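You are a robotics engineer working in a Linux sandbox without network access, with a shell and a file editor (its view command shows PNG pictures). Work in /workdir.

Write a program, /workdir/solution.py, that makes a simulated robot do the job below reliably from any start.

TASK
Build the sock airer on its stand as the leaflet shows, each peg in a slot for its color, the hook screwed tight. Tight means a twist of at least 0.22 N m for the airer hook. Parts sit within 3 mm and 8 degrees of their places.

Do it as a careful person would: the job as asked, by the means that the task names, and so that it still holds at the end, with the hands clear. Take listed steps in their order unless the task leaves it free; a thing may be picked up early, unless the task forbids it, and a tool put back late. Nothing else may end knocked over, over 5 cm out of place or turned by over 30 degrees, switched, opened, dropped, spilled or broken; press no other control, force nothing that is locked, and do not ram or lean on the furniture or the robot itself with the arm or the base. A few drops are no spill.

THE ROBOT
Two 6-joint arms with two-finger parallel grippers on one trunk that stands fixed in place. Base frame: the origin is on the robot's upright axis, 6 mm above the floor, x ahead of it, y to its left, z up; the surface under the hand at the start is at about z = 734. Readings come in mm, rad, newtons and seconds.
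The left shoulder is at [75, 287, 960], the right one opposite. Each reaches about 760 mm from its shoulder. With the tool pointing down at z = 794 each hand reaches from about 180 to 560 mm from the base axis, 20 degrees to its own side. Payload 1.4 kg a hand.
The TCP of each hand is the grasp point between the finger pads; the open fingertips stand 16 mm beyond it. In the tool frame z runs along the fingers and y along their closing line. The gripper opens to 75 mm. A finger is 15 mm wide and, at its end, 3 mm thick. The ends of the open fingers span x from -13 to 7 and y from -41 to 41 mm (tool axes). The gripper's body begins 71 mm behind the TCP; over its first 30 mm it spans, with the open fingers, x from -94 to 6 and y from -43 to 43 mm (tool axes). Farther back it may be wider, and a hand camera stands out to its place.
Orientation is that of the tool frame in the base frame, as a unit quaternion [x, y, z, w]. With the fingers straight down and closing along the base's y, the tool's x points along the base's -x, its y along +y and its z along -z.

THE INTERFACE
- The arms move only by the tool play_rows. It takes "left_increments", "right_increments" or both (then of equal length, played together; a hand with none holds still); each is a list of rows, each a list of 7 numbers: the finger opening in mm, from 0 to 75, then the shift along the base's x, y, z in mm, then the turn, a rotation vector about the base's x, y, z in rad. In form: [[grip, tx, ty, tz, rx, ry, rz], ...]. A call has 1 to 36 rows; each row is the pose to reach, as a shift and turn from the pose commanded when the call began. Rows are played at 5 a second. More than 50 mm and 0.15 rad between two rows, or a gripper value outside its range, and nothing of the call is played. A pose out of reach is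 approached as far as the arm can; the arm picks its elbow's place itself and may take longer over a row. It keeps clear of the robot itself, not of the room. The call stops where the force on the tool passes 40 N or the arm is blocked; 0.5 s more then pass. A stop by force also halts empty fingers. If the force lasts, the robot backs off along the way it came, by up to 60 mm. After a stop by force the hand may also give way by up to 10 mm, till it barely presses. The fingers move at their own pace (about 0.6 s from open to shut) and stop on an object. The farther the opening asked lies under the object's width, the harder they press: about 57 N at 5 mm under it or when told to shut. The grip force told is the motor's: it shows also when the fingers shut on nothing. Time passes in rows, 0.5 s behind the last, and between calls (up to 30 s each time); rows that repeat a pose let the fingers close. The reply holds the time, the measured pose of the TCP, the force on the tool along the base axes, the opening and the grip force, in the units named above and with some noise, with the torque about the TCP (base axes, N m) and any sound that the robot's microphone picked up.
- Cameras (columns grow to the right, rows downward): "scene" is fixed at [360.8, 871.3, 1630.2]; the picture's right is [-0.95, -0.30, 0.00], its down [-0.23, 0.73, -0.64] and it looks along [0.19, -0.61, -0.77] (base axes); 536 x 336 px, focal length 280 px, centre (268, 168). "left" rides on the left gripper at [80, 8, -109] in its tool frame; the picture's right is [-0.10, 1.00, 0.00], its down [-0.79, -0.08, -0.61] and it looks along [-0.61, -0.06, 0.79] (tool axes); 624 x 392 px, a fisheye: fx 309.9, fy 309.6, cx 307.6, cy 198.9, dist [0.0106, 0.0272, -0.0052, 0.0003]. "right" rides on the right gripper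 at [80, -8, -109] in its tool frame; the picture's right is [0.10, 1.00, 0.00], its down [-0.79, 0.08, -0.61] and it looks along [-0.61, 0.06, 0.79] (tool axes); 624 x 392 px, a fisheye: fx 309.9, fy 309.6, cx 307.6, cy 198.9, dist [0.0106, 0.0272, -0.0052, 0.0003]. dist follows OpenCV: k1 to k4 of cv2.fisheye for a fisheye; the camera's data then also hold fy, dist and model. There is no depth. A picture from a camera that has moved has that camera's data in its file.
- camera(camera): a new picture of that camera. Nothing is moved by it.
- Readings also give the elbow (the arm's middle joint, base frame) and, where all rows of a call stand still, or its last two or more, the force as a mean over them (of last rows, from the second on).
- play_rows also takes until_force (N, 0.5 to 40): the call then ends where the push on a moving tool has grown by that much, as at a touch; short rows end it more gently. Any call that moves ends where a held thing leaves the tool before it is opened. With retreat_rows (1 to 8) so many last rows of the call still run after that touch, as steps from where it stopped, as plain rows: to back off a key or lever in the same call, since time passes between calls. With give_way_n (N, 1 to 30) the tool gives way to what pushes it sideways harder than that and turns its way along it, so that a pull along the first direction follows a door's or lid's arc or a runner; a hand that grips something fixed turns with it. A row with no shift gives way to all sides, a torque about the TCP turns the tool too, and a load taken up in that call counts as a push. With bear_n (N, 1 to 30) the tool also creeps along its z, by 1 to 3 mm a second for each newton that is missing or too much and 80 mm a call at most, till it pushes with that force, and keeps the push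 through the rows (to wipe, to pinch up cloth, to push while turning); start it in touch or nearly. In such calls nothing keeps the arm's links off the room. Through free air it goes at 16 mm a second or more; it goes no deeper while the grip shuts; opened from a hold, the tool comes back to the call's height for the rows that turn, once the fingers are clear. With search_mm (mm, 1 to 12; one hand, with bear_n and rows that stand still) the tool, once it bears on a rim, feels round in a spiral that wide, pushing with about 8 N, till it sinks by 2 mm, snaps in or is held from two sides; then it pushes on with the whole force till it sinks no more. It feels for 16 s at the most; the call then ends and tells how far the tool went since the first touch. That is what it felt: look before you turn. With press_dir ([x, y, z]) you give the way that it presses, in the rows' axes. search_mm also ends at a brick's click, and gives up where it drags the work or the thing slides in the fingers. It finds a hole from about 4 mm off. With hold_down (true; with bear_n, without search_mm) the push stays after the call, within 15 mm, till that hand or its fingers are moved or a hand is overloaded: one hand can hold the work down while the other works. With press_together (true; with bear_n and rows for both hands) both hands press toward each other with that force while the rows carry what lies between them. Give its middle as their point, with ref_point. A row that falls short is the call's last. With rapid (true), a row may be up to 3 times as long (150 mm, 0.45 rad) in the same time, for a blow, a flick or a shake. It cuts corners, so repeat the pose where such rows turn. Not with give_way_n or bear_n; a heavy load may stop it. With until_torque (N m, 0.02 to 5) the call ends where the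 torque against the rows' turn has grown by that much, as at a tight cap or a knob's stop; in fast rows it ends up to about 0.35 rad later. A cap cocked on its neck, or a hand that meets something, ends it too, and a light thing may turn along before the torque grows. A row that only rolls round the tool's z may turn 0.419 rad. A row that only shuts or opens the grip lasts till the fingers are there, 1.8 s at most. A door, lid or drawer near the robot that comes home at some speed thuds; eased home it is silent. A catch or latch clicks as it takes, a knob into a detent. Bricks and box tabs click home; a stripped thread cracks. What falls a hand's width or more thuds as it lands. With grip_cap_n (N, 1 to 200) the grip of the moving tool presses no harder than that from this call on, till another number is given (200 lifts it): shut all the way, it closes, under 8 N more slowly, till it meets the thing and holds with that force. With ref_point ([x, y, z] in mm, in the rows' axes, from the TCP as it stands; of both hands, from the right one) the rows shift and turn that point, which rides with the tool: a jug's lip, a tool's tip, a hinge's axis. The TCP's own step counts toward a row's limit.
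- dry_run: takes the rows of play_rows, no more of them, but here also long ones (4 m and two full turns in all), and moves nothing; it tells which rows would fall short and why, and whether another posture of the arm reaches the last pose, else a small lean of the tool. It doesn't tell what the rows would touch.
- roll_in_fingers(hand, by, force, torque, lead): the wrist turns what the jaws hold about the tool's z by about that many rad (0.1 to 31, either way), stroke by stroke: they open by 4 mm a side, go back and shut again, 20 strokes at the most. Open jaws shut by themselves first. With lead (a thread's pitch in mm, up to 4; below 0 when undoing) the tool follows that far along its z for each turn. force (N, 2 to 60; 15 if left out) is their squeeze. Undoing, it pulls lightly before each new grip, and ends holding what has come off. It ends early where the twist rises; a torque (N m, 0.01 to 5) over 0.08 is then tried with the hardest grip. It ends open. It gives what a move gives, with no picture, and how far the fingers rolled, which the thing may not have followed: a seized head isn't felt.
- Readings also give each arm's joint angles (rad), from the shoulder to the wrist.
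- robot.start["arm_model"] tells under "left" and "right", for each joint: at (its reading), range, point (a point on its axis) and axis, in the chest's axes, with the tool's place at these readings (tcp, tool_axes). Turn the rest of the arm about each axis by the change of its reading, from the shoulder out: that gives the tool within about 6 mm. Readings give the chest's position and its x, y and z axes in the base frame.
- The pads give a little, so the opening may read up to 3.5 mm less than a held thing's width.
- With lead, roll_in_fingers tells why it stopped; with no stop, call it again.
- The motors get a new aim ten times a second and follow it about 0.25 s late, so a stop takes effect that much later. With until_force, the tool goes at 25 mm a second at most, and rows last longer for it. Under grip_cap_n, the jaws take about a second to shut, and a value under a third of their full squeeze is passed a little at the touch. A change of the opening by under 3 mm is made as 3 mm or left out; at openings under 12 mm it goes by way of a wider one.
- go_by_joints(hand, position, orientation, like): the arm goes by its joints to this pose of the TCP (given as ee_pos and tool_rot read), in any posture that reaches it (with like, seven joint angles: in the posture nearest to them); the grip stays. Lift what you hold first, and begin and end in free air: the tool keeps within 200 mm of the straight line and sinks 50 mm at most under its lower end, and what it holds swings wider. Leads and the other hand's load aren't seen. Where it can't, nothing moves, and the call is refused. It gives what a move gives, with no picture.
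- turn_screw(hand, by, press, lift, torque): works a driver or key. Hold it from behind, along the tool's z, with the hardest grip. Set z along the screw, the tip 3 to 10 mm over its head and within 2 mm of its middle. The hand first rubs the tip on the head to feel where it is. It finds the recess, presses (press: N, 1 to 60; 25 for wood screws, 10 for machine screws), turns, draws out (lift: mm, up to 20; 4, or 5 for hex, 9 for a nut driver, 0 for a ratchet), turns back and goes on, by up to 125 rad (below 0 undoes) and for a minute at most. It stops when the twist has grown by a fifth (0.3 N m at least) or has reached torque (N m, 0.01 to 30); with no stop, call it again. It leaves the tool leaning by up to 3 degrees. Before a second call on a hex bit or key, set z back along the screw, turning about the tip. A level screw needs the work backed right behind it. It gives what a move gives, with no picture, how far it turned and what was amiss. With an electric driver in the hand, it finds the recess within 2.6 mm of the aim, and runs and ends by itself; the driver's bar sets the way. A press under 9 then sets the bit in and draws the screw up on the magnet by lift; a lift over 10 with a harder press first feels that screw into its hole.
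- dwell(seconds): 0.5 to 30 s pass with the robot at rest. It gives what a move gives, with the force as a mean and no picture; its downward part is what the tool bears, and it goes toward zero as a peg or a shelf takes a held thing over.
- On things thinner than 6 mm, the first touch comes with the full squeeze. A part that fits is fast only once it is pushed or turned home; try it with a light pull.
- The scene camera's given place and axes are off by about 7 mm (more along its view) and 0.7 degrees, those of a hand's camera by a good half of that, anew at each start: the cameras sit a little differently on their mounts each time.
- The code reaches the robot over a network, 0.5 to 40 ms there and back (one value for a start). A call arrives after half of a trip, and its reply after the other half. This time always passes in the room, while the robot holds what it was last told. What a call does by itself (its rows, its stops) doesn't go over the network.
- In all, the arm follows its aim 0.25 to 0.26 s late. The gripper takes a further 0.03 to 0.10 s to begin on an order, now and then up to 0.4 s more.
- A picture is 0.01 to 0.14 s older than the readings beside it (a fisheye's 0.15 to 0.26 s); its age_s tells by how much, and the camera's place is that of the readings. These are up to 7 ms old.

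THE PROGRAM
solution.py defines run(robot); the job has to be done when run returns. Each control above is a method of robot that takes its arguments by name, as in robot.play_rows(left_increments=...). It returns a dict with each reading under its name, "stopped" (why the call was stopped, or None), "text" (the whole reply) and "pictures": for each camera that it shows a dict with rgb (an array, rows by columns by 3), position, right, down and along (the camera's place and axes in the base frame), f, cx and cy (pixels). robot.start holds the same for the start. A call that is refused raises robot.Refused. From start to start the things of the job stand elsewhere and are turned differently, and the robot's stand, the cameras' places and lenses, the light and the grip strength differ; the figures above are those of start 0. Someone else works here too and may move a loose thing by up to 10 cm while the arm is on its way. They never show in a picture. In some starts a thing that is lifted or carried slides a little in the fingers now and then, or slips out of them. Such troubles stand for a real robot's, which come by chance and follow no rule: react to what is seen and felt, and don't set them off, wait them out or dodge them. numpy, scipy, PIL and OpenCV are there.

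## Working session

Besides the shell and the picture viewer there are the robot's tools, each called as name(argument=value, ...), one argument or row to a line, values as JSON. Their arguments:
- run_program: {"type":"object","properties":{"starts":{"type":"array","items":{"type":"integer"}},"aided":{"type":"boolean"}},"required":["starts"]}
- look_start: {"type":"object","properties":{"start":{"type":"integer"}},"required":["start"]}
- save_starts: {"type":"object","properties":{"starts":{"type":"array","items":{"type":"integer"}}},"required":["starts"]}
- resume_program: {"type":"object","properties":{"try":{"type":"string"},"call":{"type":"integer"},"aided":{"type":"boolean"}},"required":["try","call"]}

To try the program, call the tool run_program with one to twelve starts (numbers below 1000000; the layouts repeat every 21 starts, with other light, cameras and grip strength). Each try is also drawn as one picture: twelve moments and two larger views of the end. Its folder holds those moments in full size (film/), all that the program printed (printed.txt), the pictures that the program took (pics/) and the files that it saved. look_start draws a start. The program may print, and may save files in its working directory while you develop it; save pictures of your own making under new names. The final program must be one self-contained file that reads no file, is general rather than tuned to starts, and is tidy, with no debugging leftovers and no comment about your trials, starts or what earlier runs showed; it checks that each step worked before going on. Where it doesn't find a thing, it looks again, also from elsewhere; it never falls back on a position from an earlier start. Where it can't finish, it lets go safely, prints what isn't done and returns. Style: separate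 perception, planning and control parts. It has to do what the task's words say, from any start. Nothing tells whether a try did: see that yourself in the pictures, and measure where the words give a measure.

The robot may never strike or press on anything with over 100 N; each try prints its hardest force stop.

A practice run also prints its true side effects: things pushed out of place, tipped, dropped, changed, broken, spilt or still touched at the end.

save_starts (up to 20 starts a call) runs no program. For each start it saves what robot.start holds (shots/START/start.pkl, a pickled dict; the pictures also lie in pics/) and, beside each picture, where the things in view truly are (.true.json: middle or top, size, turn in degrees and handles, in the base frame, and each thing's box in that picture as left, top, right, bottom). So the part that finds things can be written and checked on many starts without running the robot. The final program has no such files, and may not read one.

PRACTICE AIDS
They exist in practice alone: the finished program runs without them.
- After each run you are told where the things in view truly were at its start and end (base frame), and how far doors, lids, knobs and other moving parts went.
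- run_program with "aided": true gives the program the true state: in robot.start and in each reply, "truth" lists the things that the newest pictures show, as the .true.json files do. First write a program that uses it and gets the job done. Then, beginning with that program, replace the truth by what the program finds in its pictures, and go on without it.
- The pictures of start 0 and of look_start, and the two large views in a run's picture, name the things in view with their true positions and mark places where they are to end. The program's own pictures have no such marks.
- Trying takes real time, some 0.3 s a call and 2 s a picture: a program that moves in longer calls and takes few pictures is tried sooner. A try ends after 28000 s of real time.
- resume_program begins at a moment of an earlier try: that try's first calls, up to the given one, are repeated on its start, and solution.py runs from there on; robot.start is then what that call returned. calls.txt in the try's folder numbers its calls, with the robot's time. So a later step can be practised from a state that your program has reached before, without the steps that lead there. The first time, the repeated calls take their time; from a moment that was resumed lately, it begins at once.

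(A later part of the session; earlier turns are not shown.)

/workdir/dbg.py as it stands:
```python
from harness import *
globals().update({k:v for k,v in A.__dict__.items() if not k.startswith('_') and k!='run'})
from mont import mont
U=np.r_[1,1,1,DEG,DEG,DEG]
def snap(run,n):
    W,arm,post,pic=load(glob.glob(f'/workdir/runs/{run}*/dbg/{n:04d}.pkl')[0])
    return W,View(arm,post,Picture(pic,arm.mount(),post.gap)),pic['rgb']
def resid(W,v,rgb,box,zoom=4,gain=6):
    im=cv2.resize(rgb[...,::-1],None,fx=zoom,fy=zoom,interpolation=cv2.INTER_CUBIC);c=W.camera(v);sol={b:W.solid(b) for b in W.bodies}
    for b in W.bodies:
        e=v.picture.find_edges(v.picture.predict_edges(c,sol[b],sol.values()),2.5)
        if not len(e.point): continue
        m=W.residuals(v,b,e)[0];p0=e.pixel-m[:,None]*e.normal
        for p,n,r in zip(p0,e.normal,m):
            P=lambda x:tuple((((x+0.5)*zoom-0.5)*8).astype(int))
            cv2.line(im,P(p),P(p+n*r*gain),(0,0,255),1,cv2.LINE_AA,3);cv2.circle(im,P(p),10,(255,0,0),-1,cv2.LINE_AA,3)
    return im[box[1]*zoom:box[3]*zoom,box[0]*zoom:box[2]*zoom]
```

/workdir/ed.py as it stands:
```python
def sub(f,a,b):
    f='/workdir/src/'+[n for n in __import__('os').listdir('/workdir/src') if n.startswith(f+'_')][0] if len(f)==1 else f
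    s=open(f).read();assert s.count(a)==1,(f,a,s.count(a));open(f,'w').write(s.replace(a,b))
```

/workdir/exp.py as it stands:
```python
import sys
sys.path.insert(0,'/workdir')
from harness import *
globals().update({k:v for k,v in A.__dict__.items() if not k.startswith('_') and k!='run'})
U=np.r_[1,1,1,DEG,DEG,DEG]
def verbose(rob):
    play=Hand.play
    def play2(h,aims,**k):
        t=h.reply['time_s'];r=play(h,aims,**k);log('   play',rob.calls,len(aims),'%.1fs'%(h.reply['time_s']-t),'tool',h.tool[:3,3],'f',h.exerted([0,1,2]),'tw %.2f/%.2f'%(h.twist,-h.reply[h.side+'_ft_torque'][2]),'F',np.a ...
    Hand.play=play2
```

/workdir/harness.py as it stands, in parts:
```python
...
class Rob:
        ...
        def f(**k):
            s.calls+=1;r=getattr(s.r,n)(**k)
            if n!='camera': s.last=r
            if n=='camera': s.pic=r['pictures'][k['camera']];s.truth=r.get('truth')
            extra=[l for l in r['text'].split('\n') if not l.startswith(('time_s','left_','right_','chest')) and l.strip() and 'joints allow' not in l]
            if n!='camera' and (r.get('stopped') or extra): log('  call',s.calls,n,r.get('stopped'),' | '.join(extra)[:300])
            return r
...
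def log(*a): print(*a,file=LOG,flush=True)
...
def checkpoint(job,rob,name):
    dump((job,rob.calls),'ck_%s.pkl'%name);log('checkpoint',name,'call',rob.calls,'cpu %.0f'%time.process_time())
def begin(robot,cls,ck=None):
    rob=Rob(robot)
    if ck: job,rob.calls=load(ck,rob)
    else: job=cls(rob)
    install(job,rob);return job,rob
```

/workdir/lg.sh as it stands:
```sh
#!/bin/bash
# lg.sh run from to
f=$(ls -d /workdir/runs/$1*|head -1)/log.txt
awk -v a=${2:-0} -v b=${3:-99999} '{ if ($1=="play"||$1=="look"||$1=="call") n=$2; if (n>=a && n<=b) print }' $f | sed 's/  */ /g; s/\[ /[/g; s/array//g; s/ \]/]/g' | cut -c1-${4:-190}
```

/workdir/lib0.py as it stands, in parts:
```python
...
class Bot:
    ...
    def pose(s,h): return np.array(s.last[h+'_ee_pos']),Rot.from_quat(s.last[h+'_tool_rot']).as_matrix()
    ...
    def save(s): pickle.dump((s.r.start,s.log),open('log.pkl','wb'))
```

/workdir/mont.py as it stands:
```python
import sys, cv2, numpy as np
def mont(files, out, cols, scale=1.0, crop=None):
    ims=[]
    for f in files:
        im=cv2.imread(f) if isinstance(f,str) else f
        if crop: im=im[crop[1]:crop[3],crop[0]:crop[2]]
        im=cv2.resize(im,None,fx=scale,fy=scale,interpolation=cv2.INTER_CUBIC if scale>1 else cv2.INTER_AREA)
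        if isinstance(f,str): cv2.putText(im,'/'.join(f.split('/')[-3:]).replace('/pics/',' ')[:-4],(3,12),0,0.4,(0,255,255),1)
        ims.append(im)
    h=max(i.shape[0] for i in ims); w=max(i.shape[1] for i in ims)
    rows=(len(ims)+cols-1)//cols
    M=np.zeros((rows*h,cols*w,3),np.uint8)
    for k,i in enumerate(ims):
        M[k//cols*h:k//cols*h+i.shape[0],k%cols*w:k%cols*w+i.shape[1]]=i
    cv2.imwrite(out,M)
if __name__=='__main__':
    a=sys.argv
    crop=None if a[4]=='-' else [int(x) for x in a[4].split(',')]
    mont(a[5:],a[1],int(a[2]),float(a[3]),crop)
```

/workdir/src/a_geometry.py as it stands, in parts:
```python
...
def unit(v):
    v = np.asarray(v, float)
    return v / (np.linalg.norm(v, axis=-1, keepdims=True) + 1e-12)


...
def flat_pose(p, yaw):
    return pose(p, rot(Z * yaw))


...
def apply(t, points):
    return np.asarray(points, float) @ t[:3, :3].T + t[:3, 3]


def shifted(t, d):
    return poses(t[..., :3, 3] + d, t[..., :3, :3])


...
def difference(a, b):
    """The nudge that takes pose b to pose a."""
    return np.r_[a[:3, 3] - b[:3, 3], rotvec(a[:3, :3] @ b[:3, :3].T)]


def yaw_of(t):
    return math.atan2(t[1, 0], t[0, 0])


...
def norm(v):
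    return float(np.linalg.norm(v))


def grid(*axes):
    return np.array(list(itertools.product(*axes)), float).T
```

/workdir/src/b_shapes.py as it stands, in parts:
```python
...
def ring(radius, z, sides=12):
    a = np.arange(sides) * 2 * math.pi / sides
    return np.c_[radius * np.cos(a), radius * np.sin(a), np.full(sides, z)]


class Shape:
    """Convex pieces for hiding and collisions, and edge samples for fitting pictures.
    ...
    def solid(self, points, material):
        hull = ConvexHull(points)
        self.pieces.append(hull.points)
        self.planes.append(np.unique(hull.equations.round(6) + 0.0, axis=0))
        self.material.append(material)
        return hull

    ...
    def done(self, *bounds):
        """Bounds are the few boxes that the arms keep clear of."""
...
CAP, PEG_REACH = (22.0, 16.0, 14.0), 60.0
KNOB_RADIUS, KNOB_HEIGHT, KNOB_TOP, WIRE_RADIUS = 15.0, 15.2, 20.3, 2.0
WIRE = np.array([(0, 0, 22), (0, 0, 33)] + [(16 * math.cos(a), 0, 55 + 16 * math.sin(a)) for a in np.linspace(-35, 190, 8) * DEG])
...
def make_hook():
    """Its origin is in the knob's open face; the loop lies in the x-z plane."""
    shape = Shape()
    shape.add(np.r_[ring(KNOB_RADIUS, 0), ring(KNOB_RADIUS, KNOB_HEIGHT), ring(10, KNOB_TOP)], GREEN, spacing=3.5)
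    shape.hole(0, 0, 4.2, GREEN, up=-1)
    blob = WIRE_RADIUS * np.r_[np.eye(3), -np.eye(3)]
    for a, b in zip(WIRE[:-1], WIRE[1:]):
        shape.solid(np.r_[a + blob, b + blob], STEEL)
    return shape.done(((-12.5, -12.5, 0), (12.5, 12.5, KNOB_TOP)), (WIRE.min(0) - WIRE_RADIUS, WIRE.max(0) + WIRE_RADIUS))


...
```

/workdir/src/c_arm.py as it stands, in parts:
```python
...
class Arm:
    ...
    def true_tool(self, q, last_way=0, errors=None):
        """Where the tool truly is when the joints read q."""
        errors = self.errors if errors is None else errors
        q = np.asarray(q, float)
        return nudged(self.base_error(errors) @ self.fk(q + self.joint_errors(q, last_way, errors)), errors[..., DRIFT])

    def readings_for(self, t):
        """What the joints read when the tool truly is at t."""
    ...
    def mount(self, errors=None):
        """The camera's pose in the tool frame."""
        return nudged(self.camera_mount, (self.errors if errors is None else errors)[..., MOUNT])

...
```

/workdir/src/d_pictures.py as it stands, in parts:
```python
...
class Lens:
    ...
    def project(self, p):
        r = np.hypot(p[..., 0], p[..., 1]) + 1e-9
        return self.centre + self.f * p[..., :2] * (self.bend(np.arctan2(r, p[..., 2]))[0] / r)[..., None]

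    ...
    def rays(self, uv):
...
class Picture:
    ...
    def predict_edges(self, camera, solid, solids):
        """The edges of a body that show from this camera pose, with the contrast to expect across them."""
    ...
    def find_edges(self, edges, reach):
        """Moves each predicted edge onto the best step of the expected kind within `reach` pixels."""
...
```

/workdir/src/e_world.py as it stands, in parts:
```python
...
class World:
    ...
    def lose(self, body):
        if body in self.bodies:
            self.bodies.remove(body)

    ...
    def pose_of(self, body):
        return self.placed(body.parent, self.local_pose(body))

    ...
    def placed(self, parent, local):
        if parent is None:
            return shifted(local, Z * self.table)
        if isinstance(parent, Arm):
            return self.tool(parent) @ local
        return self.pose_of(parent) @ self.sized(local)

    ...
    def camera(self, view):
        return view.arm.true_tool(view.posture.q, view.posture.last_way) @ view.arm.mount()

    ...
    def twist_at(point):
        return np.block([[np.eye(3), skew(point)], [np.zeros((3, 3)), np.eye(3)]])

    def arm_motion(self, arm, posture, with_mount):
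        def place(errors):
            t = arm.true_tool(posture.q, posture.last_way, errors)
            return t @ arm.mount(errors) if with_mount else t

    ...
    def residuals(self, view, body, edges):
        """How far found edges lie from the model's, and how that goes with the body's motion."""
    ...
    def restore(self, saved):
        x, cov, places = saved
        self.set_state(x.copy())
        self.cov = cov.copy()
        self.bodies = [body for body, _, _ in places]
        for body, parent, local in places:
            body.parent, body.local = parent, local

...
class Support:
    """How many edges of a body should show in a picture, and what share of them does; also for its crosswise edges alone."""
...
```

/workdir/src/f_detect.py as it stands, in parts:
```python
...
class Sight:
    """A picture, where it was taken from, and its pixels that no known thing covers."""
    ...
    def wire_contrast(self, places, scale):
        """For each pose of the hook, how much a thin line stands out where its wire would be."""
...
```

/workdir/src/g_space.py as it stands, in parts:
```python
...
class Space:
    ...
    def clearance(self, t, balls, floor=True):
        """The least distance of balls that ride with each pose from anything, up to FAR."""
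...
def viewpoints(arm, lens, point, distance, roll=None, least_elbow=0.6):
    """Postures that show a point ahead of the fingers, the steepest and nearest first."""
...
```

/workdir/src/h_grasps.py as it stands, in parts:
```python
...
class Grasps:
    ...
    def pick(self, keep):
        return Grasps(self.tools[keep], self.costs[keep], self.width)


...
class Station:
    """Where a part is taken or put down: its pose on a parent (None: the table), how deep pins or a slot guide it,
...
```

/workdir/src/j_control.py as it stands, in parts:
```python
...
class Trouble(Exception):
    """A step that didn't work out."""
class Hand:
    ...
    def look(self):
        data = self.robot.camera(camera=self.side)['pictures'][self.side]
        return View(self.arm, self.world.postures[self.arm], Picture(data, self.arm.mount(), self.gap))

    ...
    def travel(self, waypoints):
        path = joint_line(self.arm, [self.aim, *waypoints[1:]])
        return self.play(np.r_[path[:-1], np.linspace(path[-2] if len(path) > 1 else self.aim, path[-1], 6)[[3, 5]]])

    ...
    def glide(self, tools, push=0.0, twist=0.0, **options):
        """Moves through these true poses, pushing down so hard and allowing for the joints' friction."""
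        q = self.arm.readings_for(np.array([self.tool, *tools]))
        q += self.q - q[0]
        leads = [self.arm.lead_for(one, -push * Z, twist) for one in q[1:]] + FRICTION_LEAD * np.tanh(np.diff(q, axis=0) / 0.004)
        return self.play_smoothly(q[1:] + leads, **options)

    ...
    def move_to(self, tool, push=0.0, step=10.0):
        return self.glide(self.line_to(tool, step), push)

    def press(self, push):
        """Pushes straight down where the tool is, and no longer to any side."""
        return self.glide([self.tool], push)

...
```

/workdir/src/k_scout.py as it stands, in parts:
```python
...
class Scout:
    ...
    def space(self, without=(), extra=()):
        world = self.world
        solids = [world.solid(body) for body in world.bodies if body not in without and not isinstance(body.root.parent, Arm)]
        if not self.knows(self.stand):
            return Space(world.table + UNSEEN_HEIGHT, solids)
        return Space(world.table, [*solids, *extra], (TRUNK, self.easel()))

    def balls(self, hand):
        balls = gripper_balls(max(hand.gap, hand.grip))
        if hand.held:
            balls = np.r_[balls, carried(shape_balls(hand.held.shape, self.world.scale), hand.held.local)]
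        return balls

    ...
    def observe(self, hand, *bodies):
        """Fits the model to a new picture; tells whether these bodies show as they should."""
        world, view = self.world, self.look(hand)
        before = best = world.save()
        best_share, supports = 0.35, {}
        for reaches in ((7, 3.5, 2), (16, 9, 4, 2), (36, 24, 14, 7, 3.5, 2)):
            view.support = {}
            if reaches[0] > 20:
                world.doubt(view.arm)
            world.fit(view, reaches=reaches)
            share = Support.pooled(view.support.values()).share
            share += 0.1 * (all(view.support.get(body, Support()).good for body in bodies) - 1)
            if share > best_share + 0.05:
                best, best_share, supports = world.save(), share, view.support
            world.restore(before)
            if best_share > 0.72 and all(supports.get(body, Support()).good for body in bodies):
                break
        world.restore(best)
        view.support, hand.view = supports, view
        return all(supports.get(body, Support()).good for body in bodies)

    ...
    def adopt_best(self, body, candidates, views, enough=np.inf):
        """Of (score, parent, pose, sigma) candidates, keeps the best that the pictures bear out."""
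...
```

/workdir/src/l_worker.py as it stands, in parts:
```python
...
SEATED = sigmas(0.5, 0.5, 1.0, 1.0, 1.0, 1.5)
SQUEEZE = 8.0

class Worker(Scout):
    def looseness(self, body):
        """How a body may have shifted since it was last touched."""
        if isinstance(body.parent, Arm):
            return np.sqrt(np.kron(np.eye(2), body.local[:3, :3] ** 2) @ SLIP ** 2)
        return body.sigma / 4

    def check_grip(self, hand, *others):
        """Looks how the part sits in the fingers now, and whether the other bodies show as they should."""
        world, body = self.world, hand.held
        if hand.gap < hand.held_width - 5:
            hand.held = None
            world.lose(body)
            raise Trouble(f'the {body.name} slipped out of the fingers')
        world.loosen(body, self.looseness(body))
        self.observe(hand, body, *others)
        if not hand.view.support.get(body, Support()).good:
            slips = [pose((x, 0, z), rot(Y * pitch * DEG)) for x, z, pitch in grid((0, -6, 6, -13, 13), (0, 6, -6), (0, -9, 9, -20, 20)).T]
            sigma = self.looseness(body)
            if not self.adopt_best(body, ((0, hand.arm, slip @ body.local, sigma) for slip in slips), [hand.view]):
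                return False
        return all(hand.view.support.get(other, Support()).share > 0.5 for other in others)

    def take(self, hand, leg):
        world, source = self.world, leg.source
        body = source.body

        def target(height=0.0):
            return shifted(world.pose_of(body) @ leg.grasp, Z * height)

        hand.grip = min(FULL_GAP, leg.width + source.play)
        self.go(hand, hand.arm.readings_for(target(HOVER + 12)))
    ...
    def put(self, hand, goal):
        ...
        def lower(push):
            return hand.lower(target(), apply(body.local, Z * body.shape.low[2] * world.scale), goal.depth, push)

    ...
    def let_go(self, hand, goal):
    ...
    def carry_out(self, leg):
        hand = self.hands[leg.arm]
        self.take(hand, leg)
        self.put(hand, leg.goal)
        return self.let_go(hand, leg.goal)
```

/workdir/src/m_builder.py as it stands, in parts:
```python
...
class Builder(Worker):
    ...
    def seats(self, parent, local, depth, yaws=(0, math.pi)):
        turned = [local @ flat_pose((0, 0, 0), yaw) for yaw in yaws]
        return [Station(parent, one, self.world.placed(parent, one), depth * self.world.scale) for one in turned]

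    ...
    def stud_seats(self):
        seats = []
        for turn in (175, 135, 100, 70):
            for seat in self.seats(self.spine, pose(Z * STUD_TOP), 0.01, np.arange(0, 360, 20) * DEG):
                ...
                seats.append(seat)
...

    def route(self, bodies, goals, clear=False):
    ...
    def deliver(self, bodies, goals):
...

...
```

```bash
cd /workdir; ./lg.sh 031 0 9999 200 | grep "^left\|^blocked\|^check\|^route";  ./lg.sh 031 0 9999 200 | grep -v "^ truth"| tail -38; cat runs/031*/printed.txt | tail -5
```

```text
route spine 0.0 [('left', ([-2.9, 0. , 18.5]), ([494.9, 75.1, 806.1]))]
left -0.1 off [0.3 0.5 1.4 0. -0.6 0.4]
route cross bar 0.6 [('left', ([-42.7, 0. , 18.1]), ([494.8, 75.3, 821.]))]
left -0.0 off [0.8 0.9 -0. -0.5 -1.4 0.2]
route cross bar 0.6 [('left', ([44.4, 0. , 18.5]), ([504.4, 172.8, 820.9]))]
left -0.7 off [1.4 0.2 -0.6 0.4 -0.3 0.4]
route cross bar 0.8 [('left', ([38. , 0. , 17.5]), ([484.4, -22.3, 820.8]))]
blocked 16.6
left -0.1 off [-1.1 0.5 0.2 1.1 -0.3 -0.3]
route cover strip 0.5 [('right', ([-47.9, 0. , 18.1]), ([494.5, 75.1, 832.4]))]
left -1.8 off [0.9 -0.4 0.2 -0.3 -0.6 -0.]
checkpoint cover call 331 cpu 11
route hook 2.2 [('right', ([-9. , 3.3, 17.3]), ([494.5, 75. , 853.]))]
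left 11.020286090126433
checkpoint onstud call 362 cpu 24
 look 347 r BAD 0.84 hook*:20/0.50/10/0.60 d1.1
 play 348 1 5.9s tool [491.1 67.7 871.4] f [-0.4 -0.5 -0.1] tw 0.09/-0.02 F [-1.6 -0.7 -0.6] gap 27.1 
 play 349 1 0.7s tool [491.7 67.9 871.8] f [0.3 0.1 -1.1] tw 0.07/-0.01 F [-0.9 -0.8 0.] gap 27.1 
 play 350 1 0.7s tool [492. 67.2 870.7] f [0.1 -0.4 -1.2] tw 0.12/0.02 F [2.7 2.1 3.8] gap 27.1 
 play 351 1 0.7s tool [493. 65.9 871.] f [0.1 -0. -1.1] tw 0.08/0.02 F [-7.1 -3.9 -0.4] gap 27.1 
 play 352 1 0.8s tool [492.7 66.2 870.9] f [0.4 0.2 -1.4] tw 0.08/0.01 F [-2.4 -2.1 1.3] gap 27.1 
 play 353 1 0.7s tool [492.5 66.2 870.6] f [0.7 0.5 -1.9] tw 0.07/-0.00 F [1.4 -1.5 3.4] gap 27.1 
 play 354 1 0.7s tool [492.2 66.5 869.5] f [0.8 0.6 -2.1] tw 0.07/-0.08 F [-2.8 -3.6 4.2] gap 27.1 
 play 355 1 0.8s tool [491.8 67.1 869.6] f [0.8 0.7 -2.4] tw 0.05/-0.04 F [0.2 -1.2 3.] gap 27.1 
 play 356 1 0.7s tool [491.5 67.4 869.6] f [0.8 0.7 -2.4] tw 0.05/-0.00 F [-1. -0.8 2.1] gap 27.1 
 play 357 1 0.7s tool [491.9 67.1 870.2] f [0.9 0.6 -2.1] tw 0.05/-0.01 F [-2.9 -1.7 2.] gap 27.1 
 play 358 1 0.8s tool [492.3 66.8 870.3] f [0.8 0.6 -2.3] tw 0.04/0.05 F [5. 1.2 3.3] gap 27.1 
 play 359 1 0.7s tool [492.5 66.5 870.2] f [1. 0.9 -2.5] tw 0.02/0.03 F [-2.1 -1.2 2.4] gap 27.1 
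 play 360 1 0.7s tool [493.1 65.3 868.6] f [1.1 1.2 -3.1] tw 0.01/0.01 F [-7. -3.6 2.7] gap 26.9 
 play 361 1 0.8s tool [492.9 65.9 868.4] f [1.6 1.8 -4.3] tw -0.02/-0.02 F [2.3 -0.7 7.] gap 26.9 
left 11.020286090126433
 look 362 r BAD 0.83 hook*:18/0.44/10/0.50 d1.6
T [([496.0, 76.0, 887.0], {'yaw': 104.0, 'tilt': 6, 'foot_top_z': [848.0, 925.0]})] yaw 104.0 [495.5 72.6 853.6]
off [1. -2.5 0.7 -2.1 -0.7 -0.3]
checkpoint onstud call 362 cpu 24
 play 363 9 7.0s tool [489. 66. 867.8] f [-0.3 -0.4 -3.3] tw -0.10/-0.06 F [1.1 -0.3 6.2] gap 26.9 {'until_torque': 0.3} 
 look 364 r BAD 0.74 cover:127/0.54/23/0.57 d1.4 spine:41/0.44/3/1.00 d1.5 hook*:18/0.56/9/0.67 d2.3
T [([498.0, 75.0, 887.0], {'yaw': 71.0, 'tilt': 5, 'foot_top_z': [848.0, 925.0]})] yaw 71.0 [492.1 71. 853.7]
 play 365 8 2.9s tool [484.2 73. 868.6] f [-0.1 0.1 -4.5] tw -0.12/-0.02 F [-1.2 -2.4 4.3] gap 26.9 {'until_torque': 0.3} 
 look 366 r 0.80 spine:93/0.68/27/0.81 d0.2 hook*:17/0.71/8/0.88 d1.0
T [([499.0, 75.0, 887.0], {'yaw': 38.0, 'tilt': 5, 'foot_top_z': [848.0, 925.0]})] yaw 37.0 [489.2 73.3 853.8]
 play 367 8 2.4s tool [482.9 78.7 869.6] f [0.2 -0.1 -4.6] tw -0.04/0.01 F [1.3 0.4 4.3] gap 26.9 {'until_torque': 0.3} 
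 look 368 r 0.80 spine:115/0.77/40/0.95 d2.7 hook*:18/0.56/8/0.88 d0.7
T [([500.0, 73.0, 887.0], {'yaw': 5.0, 'tilt': 5, 'foot_top_z': [848.0, 925.0]})] yaw 4.0 [488.6 77. 853.5]
 play 369 4 1.6s tool [489.3 81.3 880.5] f [-0.9 -0.3 1.4] tw -0.14/-0.00 F [-3.3 -5. -1.9] gap 26.9 
 look 370 r 0.83 spine:119/0.78/39/1.00 d0.6 hook*:20/0.65/10/0.90 d0.1
T [([504.0, 75.0, 901.0], {'yaw': 5.0, 'tilt': 2, 'foot_top_z': [863.0, 938.0]})] yaw 4.0 [494.1 78.8 866.5]
 play 371 2 1.1s tool [487.2 79.3 872.6] f [-0.4 -0. 0.5] tw -0.04/-0.05 F [-3.3 -4.7 -0.9] gap 26.9 
 look 372 r 0.81 spine:116/0.78/39/0.97 d1.7 hook*:21/0.67/11/0.91 d0.5
T [([501.0, 73.0, 891.0], {'yaw': 5.0, 'tilt': 3, 'foot_top_z': [853.0, 929.0]})] yaw 4.0 [492.4 78.2 859.6]
 play 373 3 1.6s tool [487.8 80.2 872.4] f [-0.3 0. 0.6] tw -0.09/-0.03 F [0.6 0.9 -1.] gap 59.3 
 look 374 r 0.78 hook:34/0.03/19/0.05 d2.3
T [([655.0, -43.0, 749.0], {'yaw': -119.0, 'tilt': 86, 'foot_top_z': [726.0, 771.0]})] yaw 4.0 [492.2 78.3 858.5]
```

```bash
cd /workdir && ./lg.sh 031 332 347 250 | sed 's/truth.*hook/truth hook/' | cut -c1-110; cat > t41.py <<'EOF'
from dbg import *
ims=[]
for n in sorted(int(f[-8:-4]) for f in glob.glob('runs/031_start1/dbg/*.pkl')):
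  if 333<n<363:
    W,v,rgb=snap('031',n);W.fit(v);H=[b for b in W.bodies if b.name=='hook'][0];c=W.camera(v)
    p=v.picture.lens.project(apply(inv(c)@W.pose_of(H),Z*15)).astype(int);y0=min(max(0,p[1]-70),392-190)
    box=(p[0]-65,y0,p[0]+65,y0+190);im=resid(W,v,rgb,box,3,3).copy()
    w=(v.picture.lens.project(apply(inv(c)@W.pose_of(H),WIRE*W.scale))+0.5-box[:2])*3
    for u in w: cv2.circle(im,tuple(u.astype(int)),2,(0,255,255),-1)
    cv2.putText(im,str(n),(3,14),0,0.5,(0,0,255),1);ims.append(im)
mont(ims,'v/a.png',4)
EOF
python t41.py
```

```text
 play 332 20 6.3s tool [550.5 -392.2 788.9] f [0.2 0.3 -0.5] tw 0.01/-0.01 F [1.3 -1.4 -1.1] gap 58.3 
 look 333 r 0.85 hook:41/0.88/21/0.90 d1.8
 truth hook[-0.2 4.6 1.6] rackpegs[1.7 3. 1.]
 play 334 3 1.4s tool [546.9 -391. 762.3] f [-0.2 -0.1 0.] tw -0.06/-0.03 F [2. -1.7 0.6] gap 58.3 
 play 335 1 0.7s tool [548.3 -393.2 762.] f [-0.2 0.1 -0.1] tw -0.12/-0.01 F [-3.9 1.9 0.9] gap 58.3 
 play 336 2 0.9s tool [549.2 -393.5 753.2] f [0.5 0.3 -0.9] tw -0.12/-0.02 F [-2.9 1.3 0.9] gap 58.3 
 look 337 r 0.79 hook:38/0.84/23/0.78 d1.6
 truth hook[-1.1 3. 1.6] rackpegs[1.6 3. 1.]
 play 338 1 1.0s tool [549.4 -394.5 751.4] f [0.5 0.2 -0.1] tw -0.02/0.03 F [1. -0.1 1.] gap 58.3 
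 play 339 1 0.7s tool [549.3 -394.7 751.3] f [0.9 0.2 -0.4] tw -0.03/0.02 F [1.4 1.1 0.7] gap 58.3 
 play 340 1 0.7s tool [548.9 -394.7 749.1] f [0.3 0.3 -0.3] tw -0.07/-0.01 F [-1.5 1.5 0.3] gap 58.3 
 play 341 3 1.5s tool [548.8 -394.8 749.] f [0.3 0.3 -0.3] tw -0.07/0.01 F [-0.9 0. 0.1] gap 27.4 
 play 342 4 1.4s tool [550.9 -394.7 775.6] f [-0.3 -0.1 1.1] tw -0.03/-0.00 F [1.2 -1.3 -0.5] gap 27.4 
 look 343 r 0.87 hook*:22/0.64/12/0.67 d1.7
 truth hook*[-2.1 0.3 0.2] rackpegs[1.6 3. 1.]
 play 344 23 5.4s tool [492.1 64.3 891.6] f [0. 0. -0.7] tw -0.02/-0.01 F [-0.2 0.6 0.5] gap 27.4 
 look 345 r BAD 0.85 hook*:22/0.59/12/0.67 d1.7
 truth hook*[-0.1 -3.1 3.1] rackpegs[1.6 3.1 1.]
 play 346 2 1.7s tool [491.4 66.7 874.5] f [-0.2 0.1 -0.1] tw 0.02/0.01 F [-4.4 -1.5 0.] gap 27.4 
 look 347 r BAD 0.84 hook*:20/0.50/10/0.60 d1.1
 truth hook*[-0.9 -4.2 4.2] rackpegs[1.6 3.1 1.]
```

View /workdir/v/a.png

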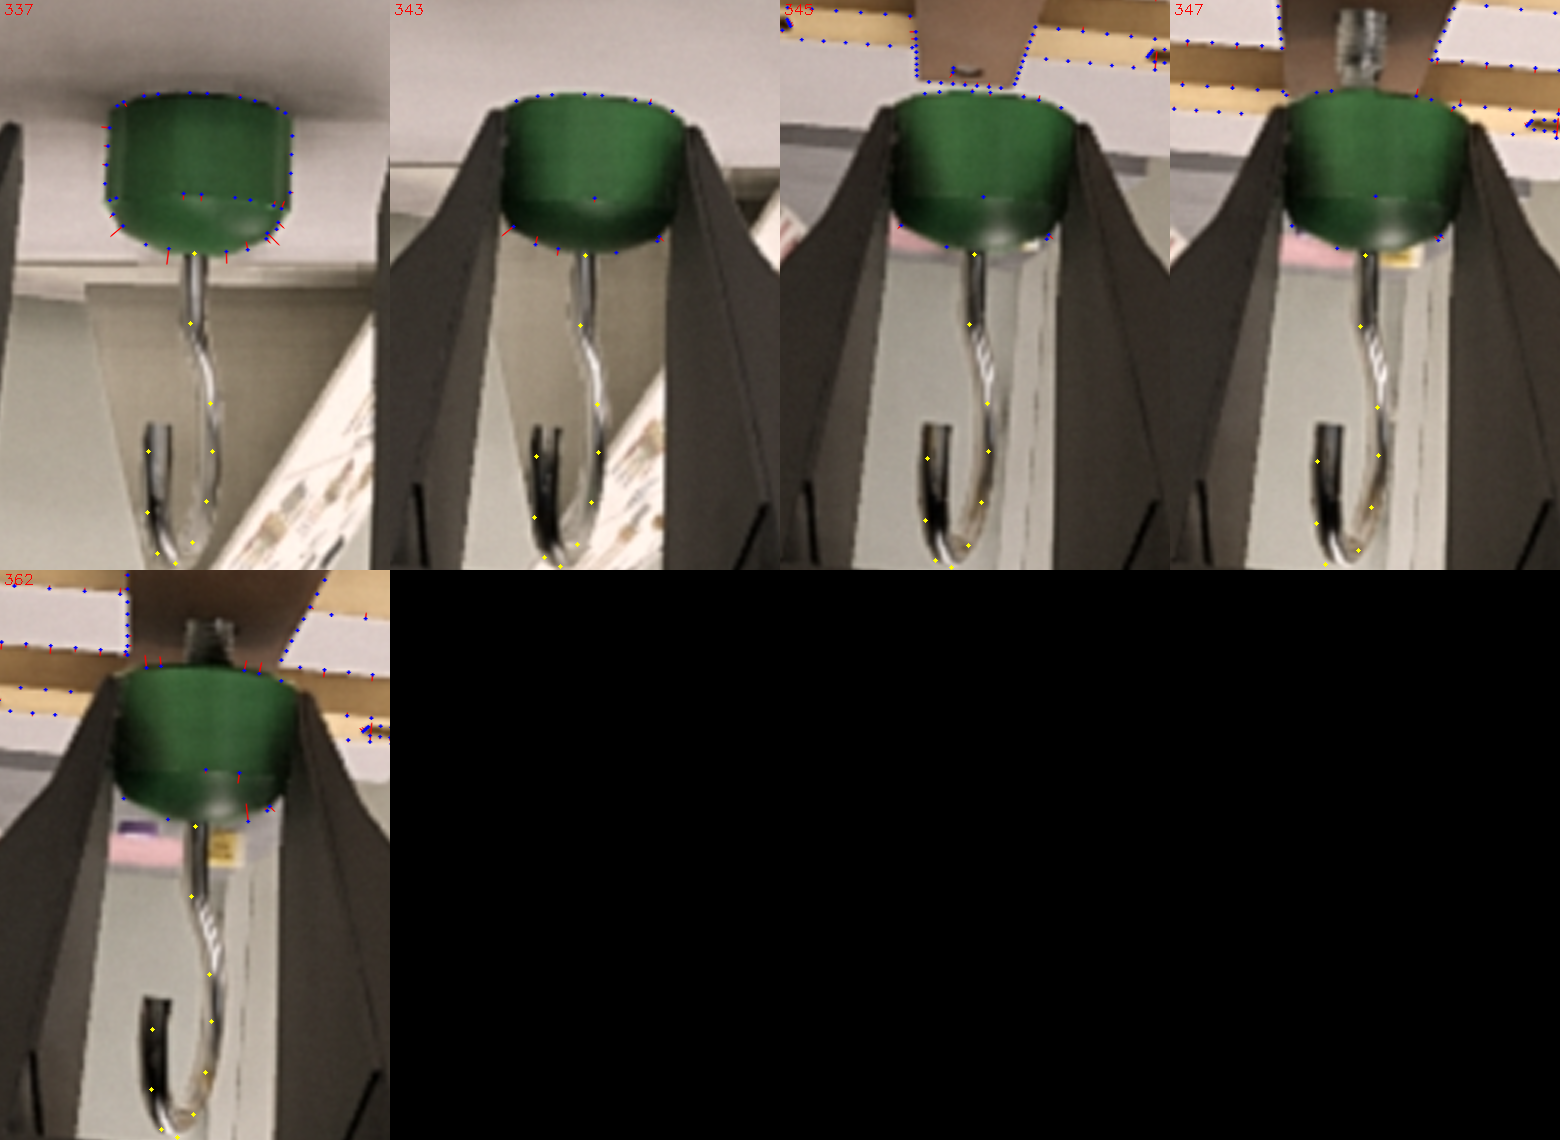

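```bash
cd /workdir && cat > solution.py <<'EOF'
import sys
sys.path.insert(0,'/workdir')
from exp import *
def run(robot):
    J,rob=begin(robot,Builder,'/workdir/runs/025_start1/ck_stood.pkl');W=J.world;verbose(rob)
    h=J.hands[W.arms['right']];l=J.hands[W.arms['left']]
    goals=[Station(None,flat_pose((430,-60,0),a),W.placed(None,flat_pose((430,-60,0),a)),play=30) for a in np.arange(0,6.2,.3)]
    J.deliver([J.hook],lambda:goals)
    rng=np.random.default_rng(0);log('VIEWS',rob.calls)
    for hand in (h,l):
        o=viewpoints(hand.arm,hand.lens,apply(W.pose_of(J.hook),Z*25),120,least_elbow=0.6)
        o=o[rng.permutation(len(o))[:1500]];o=o[J.space().clearance(hand.arm.true_tool(o),J.balls(hand))>14]
        c=(hand.arm.true_tool(o)@hand.arm.mount())[:,:3,3]-W.pose_of(J.hook)[:3,3];k=np.linalg.norm(c,axis=1)<215;o,c=o[k],unit(c[k]);sel=[c[:,2].argmax()]
        for _ in range(7): sel.append((c@c[sel].T).max(1).argmin())
        for k in sel:
            try: J.go(hand,o[k]);J.observe(hand)
            except Trouble as e: log(e)
    log('PEG',rob.calls)
    peg=J.pegs[0];legs=J.route([peg],J.seats(J.rack,pose(RACK_SLOTS[0][0]),60));hand=J.hands[legs[0].arm];J.take(hand,legs[0])
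    other=l if hand is h else h;s=hand.arm.sign
    J.go(hand,hand.arm.readings_for(pose((400,s*40,930),DOWN)));J.check_grip(hand);log('OTHER',rob.calls,hand.side)
    for yaw in (0,90,45):
        J.travel(hand,hand.arm.readings_for(pose((400,s*40,930),rot(-Z*s*yaw*DEG)@DOWN)))
        if yaw==0:
            tip=apply(W.pose_of(peg),-Z*30);r=rot(Z*math.atan2(*(tip-other.arm.foot)[1::-1]))@rot(-Y*55*DEG)@DOWN
            cam=r@other.arm.mount()[:3,3];sight=r@other.arm.mount()[:3,:3]@other.lens.rays(other.lens.centre-(0,70))
            other.travel([other.q,other.arm.readings_for(pose(tip-sight*330-cam,r)),other.arm.readings_for(pose(tip-sight*250-cam,r))])
        J.look(other)
EOF
```

```text
(no output)
```

resume_program(
  try="025_start1",
  call=164,
  aided=true,
)

```text
start 1: the program crashed; ended at 433 s after 73 calls; force stops 0; side effects: airer yellow is still touched; picture: runs/032_start1/film.png
truly, at the start (base frame, mm): airer spine middle [566.0, 324.0, 755.0], turned -1.0 degrees; cross bar middle [481.0, 219.0, 737.0], turned 11.0 degrees; cross bar middle [559.0, 590.0, 737.0], turned -30.0 degrees; cross bar middle [596.0, 436.0, 737.0], turned 168.0 degrees; cover strip middle [585.0, -79.0, 736.0], turned 89.0 degrees; red hanging peg middle [451.0, -277.0, 774.0], turned -96.0 degrees; red hanging peg middle [359.0, -213.0, 774.0], turned -96.0 degrees; yellow hanging peg middle [316.0, -155.0, 774.0], turned -96.0 degrees; yellow hanging peg middle [304.0, -260.0, 774.0], turned -96.0 degrees; yellow hanging peg middle [347.0, -319.0, 774.0], turned -96.0 degrees; yellow hanging peg middle [414.0, -166.0, 774.0], turned -96.0 degrees; yellow hanging peg middle [402.0, -271.0, 774.0], turned -96.0 degrees; yellow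 hanging peg middle [445.0, -330.0, 774.0], turned -96.0 degrees; blue hanging peg middle [310.0, -207.0, 774.0], turned -96.0 degrees; blue hanging peg middle [298.0, -313.0, 774.0], turned -96.0 degrees; blue hanging peg middle [365.0, -160.0, 774.0], turned -96.0 degrees
truly, at the end (base frame, mm): airer spine middle [566.0, 324.0, 755.0], turned -1.0 degrees; cross bar middle [386.0, 536.0, 737.0], turned 92.0 degrees; cross bar middle [559.0, 590.0, 737.0], turned -30.0 degrees; cross bar middle [596.0, 436.0, 737.0], turned 168.0 degrees; cover strip middle [457.0, -458.0, 736.0], turned -21.0 degrees; red hanging peg middle [451.0, -277.0, 774.0], turned -96.0 degrees; red hanging peg middle [359.0, -213.0, 774.0], turned -96.0 degrees; yellow hanging peg middle [393.0, -46.0, 890.0], turned -178.0 degrees; yellow hanging peg middle [304.0, -260.0, 774.0], turned -96.0 degrees; yellow hanging peg middle [347.0, -319.0, 774.0], turned -96.0 degrees; yellow hanging peg middle [414.0, -166.0, 774.0], turned -96.0 degrees; yellow hanging peg middle [402.0, -271.0, 774.0], turned -96.0 degrees; yellow hanging peg middle [445.0, -330.0, 774.0], turned -96.0 degrees; blue hanging peg middle [310.0, -207.0, 774.0], turned -96.0 degrees; blue hanging peg middle [298.0, -313.0, 774.0], turned -96.0 degrees; blue hanging peg middle [365.0, -160.0, 774.0], turned -96.0 degrees
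Traceback (most recent call last):
  File "solution.py", line 21, in run
    J.go(hand,hand.arm.readings_for(pose((400,s*40,930),DOWN)));J.check_grip(hand);log('OTHER',rob.calls,hand.side)
    ~~~~^^^^^^^^^^^^^^^^^^^^^^^^^^^^^^^^^^^^^^^^^^^^^^^^^^^^^^^
  File "/workdir/src/k_scout.py", line 59, in go
    self.travel(hand, q)
    ~~~~~~~~~~~^^^^^^^^^
  File "/workdir/src/k_scout.py", line 65, in travel
    raise Trouble(trouble)
airer.Trouble: short
```

```bash
cd /workdir; ./lg.sh 032 0 9999 150 | grep -v "^ truth\|^ play"| tail -34; cat runs/032*/printed.txt | tail -5
```

```text
route hook 0.0 [('right', ([-2.8, 1.6, 18.6]), ([430. , -60. , 732.7]))]
 look 166 r 0.83 hook:56/0.80/30/0.83 d1.4
 look 170 r 0.86 hook:43/0.88/22/1.00 d1.2
 look 175 r 0.85 hook*:23/0.87/13/0.85 d0.8
 look 177 r 0.90 hook*:23/0.78/13/0.85 d0.8
 look 185 r 0.92 hook*:23/0.78/13/0.85 d0.6
left 5.0 off [1.1 -0.1 3.5 -0.4 0.3 -0.2]
 look 188 r 0.89 hook:57/0.88/31/0.90 d4.6
seat [0.9 -0.2 -0.4 -0.3 -0.7 -0.9]
VIEWS 188
 look 190 r 0.88 
 look 192 r 0.90 
 look 194 r 0.91 
 look 196 r 0.86 rack:26/0.54/20/0.65 d0.5
 look 198 r 0.86 
 look 200 r 0.93 
 look 202 r 0.91 
 look 204 r 0.90 
 look 208 l 0.68 
 look 210 l 0.90 
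 look 212 l 0.79 
 look 214 l 0.84 
 look 216 l 0.86 
 look 218 l 0.77 stand:37/0.62/19/0.26 d0.8
 look 221 l 0.52 stand:28/0.39/24/0.33 d0.8 hook:44/0.48/23/0.48 d0.7
 look 223 l 0.96 
PEG 223
route peg 0.0 [('right', ([1.6, 0.3, 18.7]), ([315.8, -152.2, 797.4]))]
 look 227 r 0.92 peg:14/1.00/9/1.00 d0.8
 look 232 r 0.90 peg:19/0.74/12/0.75 d1.1
 look 236 r 0.90 peg*:28/1.00/28/1.00 d2.4
 call 237 play_rows None right hand out of reach, approached as far as the arm can: row 15 (row 15: joint 4 at its end (1 is at the shoulder); short b
    self.travel(hand, q)
    ~~~~~~~~~~~^^^^^^^^^
  File "/workdir/src/k_scout.py", line 65, in travel
    raise Trouble(trouble)
airer.Trouble: short
```

```bash
cd /workdir && cat > t42.py <<'EOF'
from dbg import *
ims=[]
for n in (190,192,194,196,198,200,202,204,208,210,212,214,216,218):
    W,v,rgb=snap('032',n);W.fit(v);H=[b for b in W.bodies if b.name=='hook'][0];c=W.camera(v)
    p=v.picture.lens.project(apply(inv(c)@W.pose_of(H),Z*10)).astype(int);d=norm(c[:3,3]-W.pose_of(H)[:3,3]);r=int(310*21/d)
    im=cv2.resize(rgb[max(0,p[1]-r):p[1]+r,p[0]-r:p[0]+r,::-1],(300,300),interpolation=cv2.INTER_CUBIC);im=(255*(im/255)**0.7).astype(np.uint8)
    cv2.putText(im,'%d d%d el%d'%(n,d,np.degrees(np.arcsin((c[2,3]-W.table-10)/d))),(3,14),0,0.5,(0,0,255),1);ims.append(im)
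W,v,rgb=snap('032',236);ims.append(cv2.resize(rgb[90:240,235:385,::-1],(300,300),interpolation=cv2.INTER_CUBIC))
mont(ims,'v/a.png',5)
EOF
python t42.py
```

```text
(no output)
```

View /workdir/v/a.png

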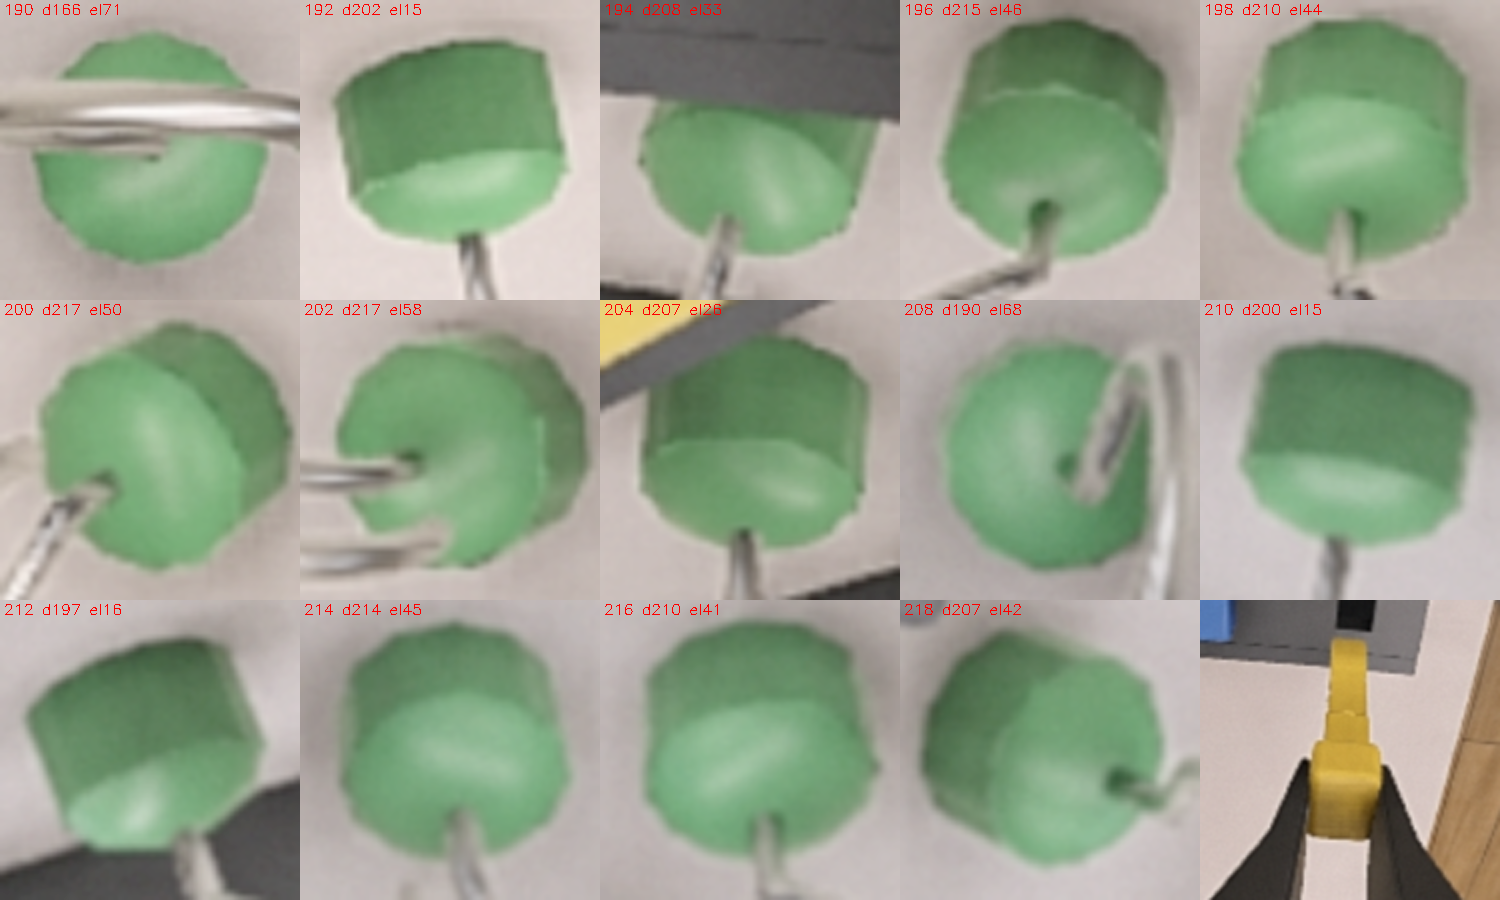

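```bash
cd /workdir && cat > t43.py <<'EOF'
from dbg import *
from scipy.optimize import least_squares
S=[]
for n in (190,192,194,196,198,200,202,204,210,212,214,216):
    W,v,rgb=snap('032',n);H=[b for b in W.bodies if b.name=='hook'][0];T0=W.pose_of(H);W.fit(v,[b for b in W.bodies if b is not H]);c=W.camera(v)
    m=W.twist_at(-T0[:3,3])@W.arm_motion(v.arm,v.posture,True)[:6];sd=np.sqrt(np.diag(m@W.cov@m.T))[:3]
    S.append((n,v.picture,c,[W.solid(b) for b in W.bodies if b is not H],sd,rgb))
s=W.scale;print(s,[x[4].max().round(2) for x in S])
def verts(p): return np.r_[ring(p[0],0),ring(p[0],p[1]),ring(p[2],p[3])]
def T(p): return flat_pose((T0[0,3]+p[4],T0[1,3]+p[5],W.table),yaw_of(T0)+p[6])
for ph in (0,10,20):
  p=np.r_[15,15.2,10,20.3,0,0,ph*DEG,np.zeros(2*len(S))]
  for it in range(3):
    sh=Shape();sh.add(verts(p),GREEN,spacing=1.5);[sh.solid(x,STEEL) for x in HOOK.pieces[1:]];sh.done();pts=[]
    for k,(n,pic,c,sol,sd,_) in enumerate(S):
        so=(sh,T(p),s);e=pic.predict_edges(c,so,sol+[so]);e=e.pick(np.abs(e.contrast[:,2])>0.3);e.pixel=e.pixel+p[7+2*k:9+2*k];pts.append(pic.find_edges(e,3).pixel)
    def res(p):
        r=[]
        for k,((n,pic,c,sol,sd,_),u) in enumerate(zip(S,pts)):
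            eq=ConvexHull(pic.lens.project(apply(inv(c)@T(p),verts(p)*s))+p[7+2*k:9+2*k]).equations
            r.append((u@eq[:,:2].T+eq[:,2]).max(1))
        return np.r_[np.concatenate(r),p[7:]*0.5]
    f=least_squares(res,p,loss='soft_l1',f_scale=0.3);p=f.x
  print(ph,' '.join('%.2f'%x for x in p[:6]),p[6]/DEG,'rms %.3f'%f.fun.std(),len(f.fun))
print(p[7:].reshape(-1,2).T)
sights=[Sight(pic,c,pic.free) for n,pic,c,*_ in S]
a=np.arange(-30,31,3);print(dict(zip(a.tolist(),(sum(x.wire_contrast([T(np.r_[p[:6],b*DEG]) for b in a],s) for x in sights)).round(2).tolist())))
EOF
python t43.py
```

```text
0.9812983628374593 [np.float64(0.18), np.float64(0.26), np.float64(0.27), np.float64(0.21), np.float64(0.18), np.float64(0.27), np.float64(0.21), np.float64(0.22), np.float64(0.26), np.float64(0.15), np.float64(0.21), np.float64(0.17)]
0 15.19 15.73 10.72 20.52 0.37 0.01 -0.20580459579320826 rms 0.418 1156
10 15.19 15.74 10.72 20.52 0.38 0.00 -0.21668385610907911 rms 0.420 1154
20 15.18 15.74 10.76 20.50 0.35 -0.00 29.794950423322664 rms 0.427 1140
[[ 0.1  0.1  0.3  0.4 -0.2  0.3 -0.2  0.3  0.2 -0.8  0.2 -0.3]
 [-0.1  0.2  0.7  0.8  0.3  0.1  0.4  0.3  0.3  0.6  0.2  0.5]]
{-30: 1.3700000047683716, -27: 1.4299999475479126, -24: 1.3799999952316284, -21: 1.399999976158142, -18: 1.4600000381469727, -15: 1.5399999618530273, -12: 1.690000057220459, -9: 1.840000033378601, -6: 1.9700000286102295, -3: 2.059999942779541, 0: 2.0899999141693115, 3: 1.9900000095367432, 6: 1.9299999475479126, 9: 1.8700000047683716, 12: 1.6699999570846558, 15: 1.5700000524520874, 18: 1.440000057220459, 21: 1.399999976158142, 24: 1.3899999856948853, 27: 1.409999966621399, 30: 1.3200000524520874}
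```

```bash
cd /workdir && python - <<'EOF'
from ed import sub
sub('b',"15.0, 15.2, 20.3, 2.0","15.15, 15.9, 20.7, 2.0");sub('b',"ring(10, KNOB_TOP)","ring(10.7, KNOB_TOP)")
s=open('src/l_worker.py').read()
i=s.index('    def check_grip');j=s.index('    def take')
s=s[:i]+'''    def check_grip(self, hand, *others):
        """Looks how the part sits in the fingers now, and whether the other bodies show as they should."""
        world, body = self.world, hand.held
        if hand.gap < hand.held_width - 5:
            hand.held = None
            world.lose(body)
            raise Trouble(f'the {body.name} slipped out of the fingers')
        self.observe(hand)
        view, before = hand.view, world.save()
        edges = view.picture.predict_edges(world.camera(view), world.solid(body), [world.solid(body)])
        slips = [pose((x, 0, z), rot(Y * pitch * DEG)) for x, z, pitch in grid((0, -6, 6, -13, 13), (0, 6, -6), (0, -9, 9, -20, 20)).T]
        places = [(0, hand.arm, slip @ body.local, self.looseness(body)) for slip in slips]
        found = self.adopt_best(body, places[:1], [view]) or self.adopt_best(body, places[1:], [view])
        moved = np.abs(world.residuals(view, body, edges)[0]).max(initial=0)
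        note('    grip', found, '%.1f px' % moved, difference(body.local, places[0][2]) / np.r_[1, 1, 1, DEG, DEG, DEG])
        if moved < SLIP_PIXELS:
            world.restore(before)
        return found and all(view.support.get(other, Support()).share > 0.5 for other in others)

'''+s[j:]
s=s.replace("SQUEEZE = 8.0","SQUEEZE, SLIP_PIXELS = 8.0, 1.0")
open('src/l_worker.py','w').write(s)
sub('k',"world.fit(view, reaches=reaches)","world.fit(view, [body for body in world.bodies if body is not hand.held], reaches)")
EOF
cat > solution.py <<'EOF'
import sys
sys.path.insert(0,'/workdir')
from exp import *
def run(robot):
    J,rob=begin(robot,Builder,'/workdir/runs/025_start1/ck_stood.pkl');W=J.world;verbose(rob)
    h=J.hands[W.arms['right']];l=J.hands[W.arms['left']]
    peg=J.pegs[0];legs=J.route([peg],J.seats(J.rack,pose(RACK_SLOTS[0][0]),60));hand=J.hands[legs[0].arm];J.take(hand,legs[0])
    other=l if hand is h else h;s=hand.arm.sign
    for yaw in (0,60,-30):
        J.travel(hand,hand.arm.readings_for(pose((390,s*50,900),rot(Z*yaw*DEG)@DOWN)));J.check_grip(hand)
        if yaw==0:
            tip=apply(W.pose_of(peg),-Z*30);r=rot(Z*math.atan2(*(tip-other.arm.foot)[1::-1]))@rot(-Y*55*DEG)@DOWN
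            cam=r@other.arm.mount()[:3,3];sight=r@other.arm.mount()[:3,:3]@other.lens.rays(other.lens.centre-(0,70))
            other.travel([other.q,other.arm.readings_for(pose(tip-sight*220-cam+(0,100,0),r)),other.arm.readings_for(pose(tip-sight*220-cam,r))])
        J.observe(other)
    J.parked.discard(other);other.travel([other.q,other.arm.readings_for(pose(tip-sight*220-cam+(0,100,0),r))])
    J.put(hand,legs[0].goal);J.let_go(hand,legs[0].goal)
    J.deliver([J.spine],lambda:J.seats(J.stand,SPINE_SEAT,22));bars=list(J.bars)
    for seat,d in zip(BAR_SEATS,(33,22,22)): bars.remove(J.deliver(bars,lambda:J.seats(J.spine,seat,d)))
    J.deliver([J.cover],lambda:J.seats(J.spine,COVER_SEAT,21));checkpoint(J,rob,'cover')
    legs=J.route([J.hook],J.stud_seats())
    while len(legs)>1: J.carry_out(legs[0]);legs=J.route([J.hook],J.stud_seats())
    leg=legs[0];h=J.hands[leg.arm];goal=leg.goal;body=J.hook;log('turn',goal.turn/DEG)
    J.take(h,leg)
    def target(height=0.0): return shifted(W.placed(goal.parent, goal.local), Z * height) @ inv(body.local)
    def tr(): log('T',[ (t['centre'],t.get('tilt')) for t in rob.truth if 'hook' in t['name'] or 'spine' in t['name']],'yaw',np.degrees(yaw_of(W.pose_of(body))).round(),W.pose_of(body)[:3,3]-goal.place[:3,3])
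    def turn(a,push,**k):
        c=pose(np.r_[goal.place[:2,3],W.pose_of(body)[2,3]]);g=inv(c)@h.tool
        return h.glide([c@flat_pose((0,0,0),-b)@g for b in np.linspace(0,a,int(abs(a)/0.08)+2)[1:]],push,**k)
    J.go(h,h.arm.readings_for(target(22)));J.check_grip(h,J.spine);h.move_to(target(10));J.check_grip(h,J.spine);tr()
    log('left',h.lower(target(-11),body.local[:3,3],11,5.0));J.check_grip(h,J.spine);tr()
    log('rub',h.rub(target(),3));J.check_grip(h,J.spine);tr()
    for k in range(2):
        turn(goal.turn/2,4.0,until_torque=0.3);J.check_grip(h,J.spine);tr()
    h.press(-4);J.check_grip(h,J.spine);tr()
EOF
```

```text
(no output)
```

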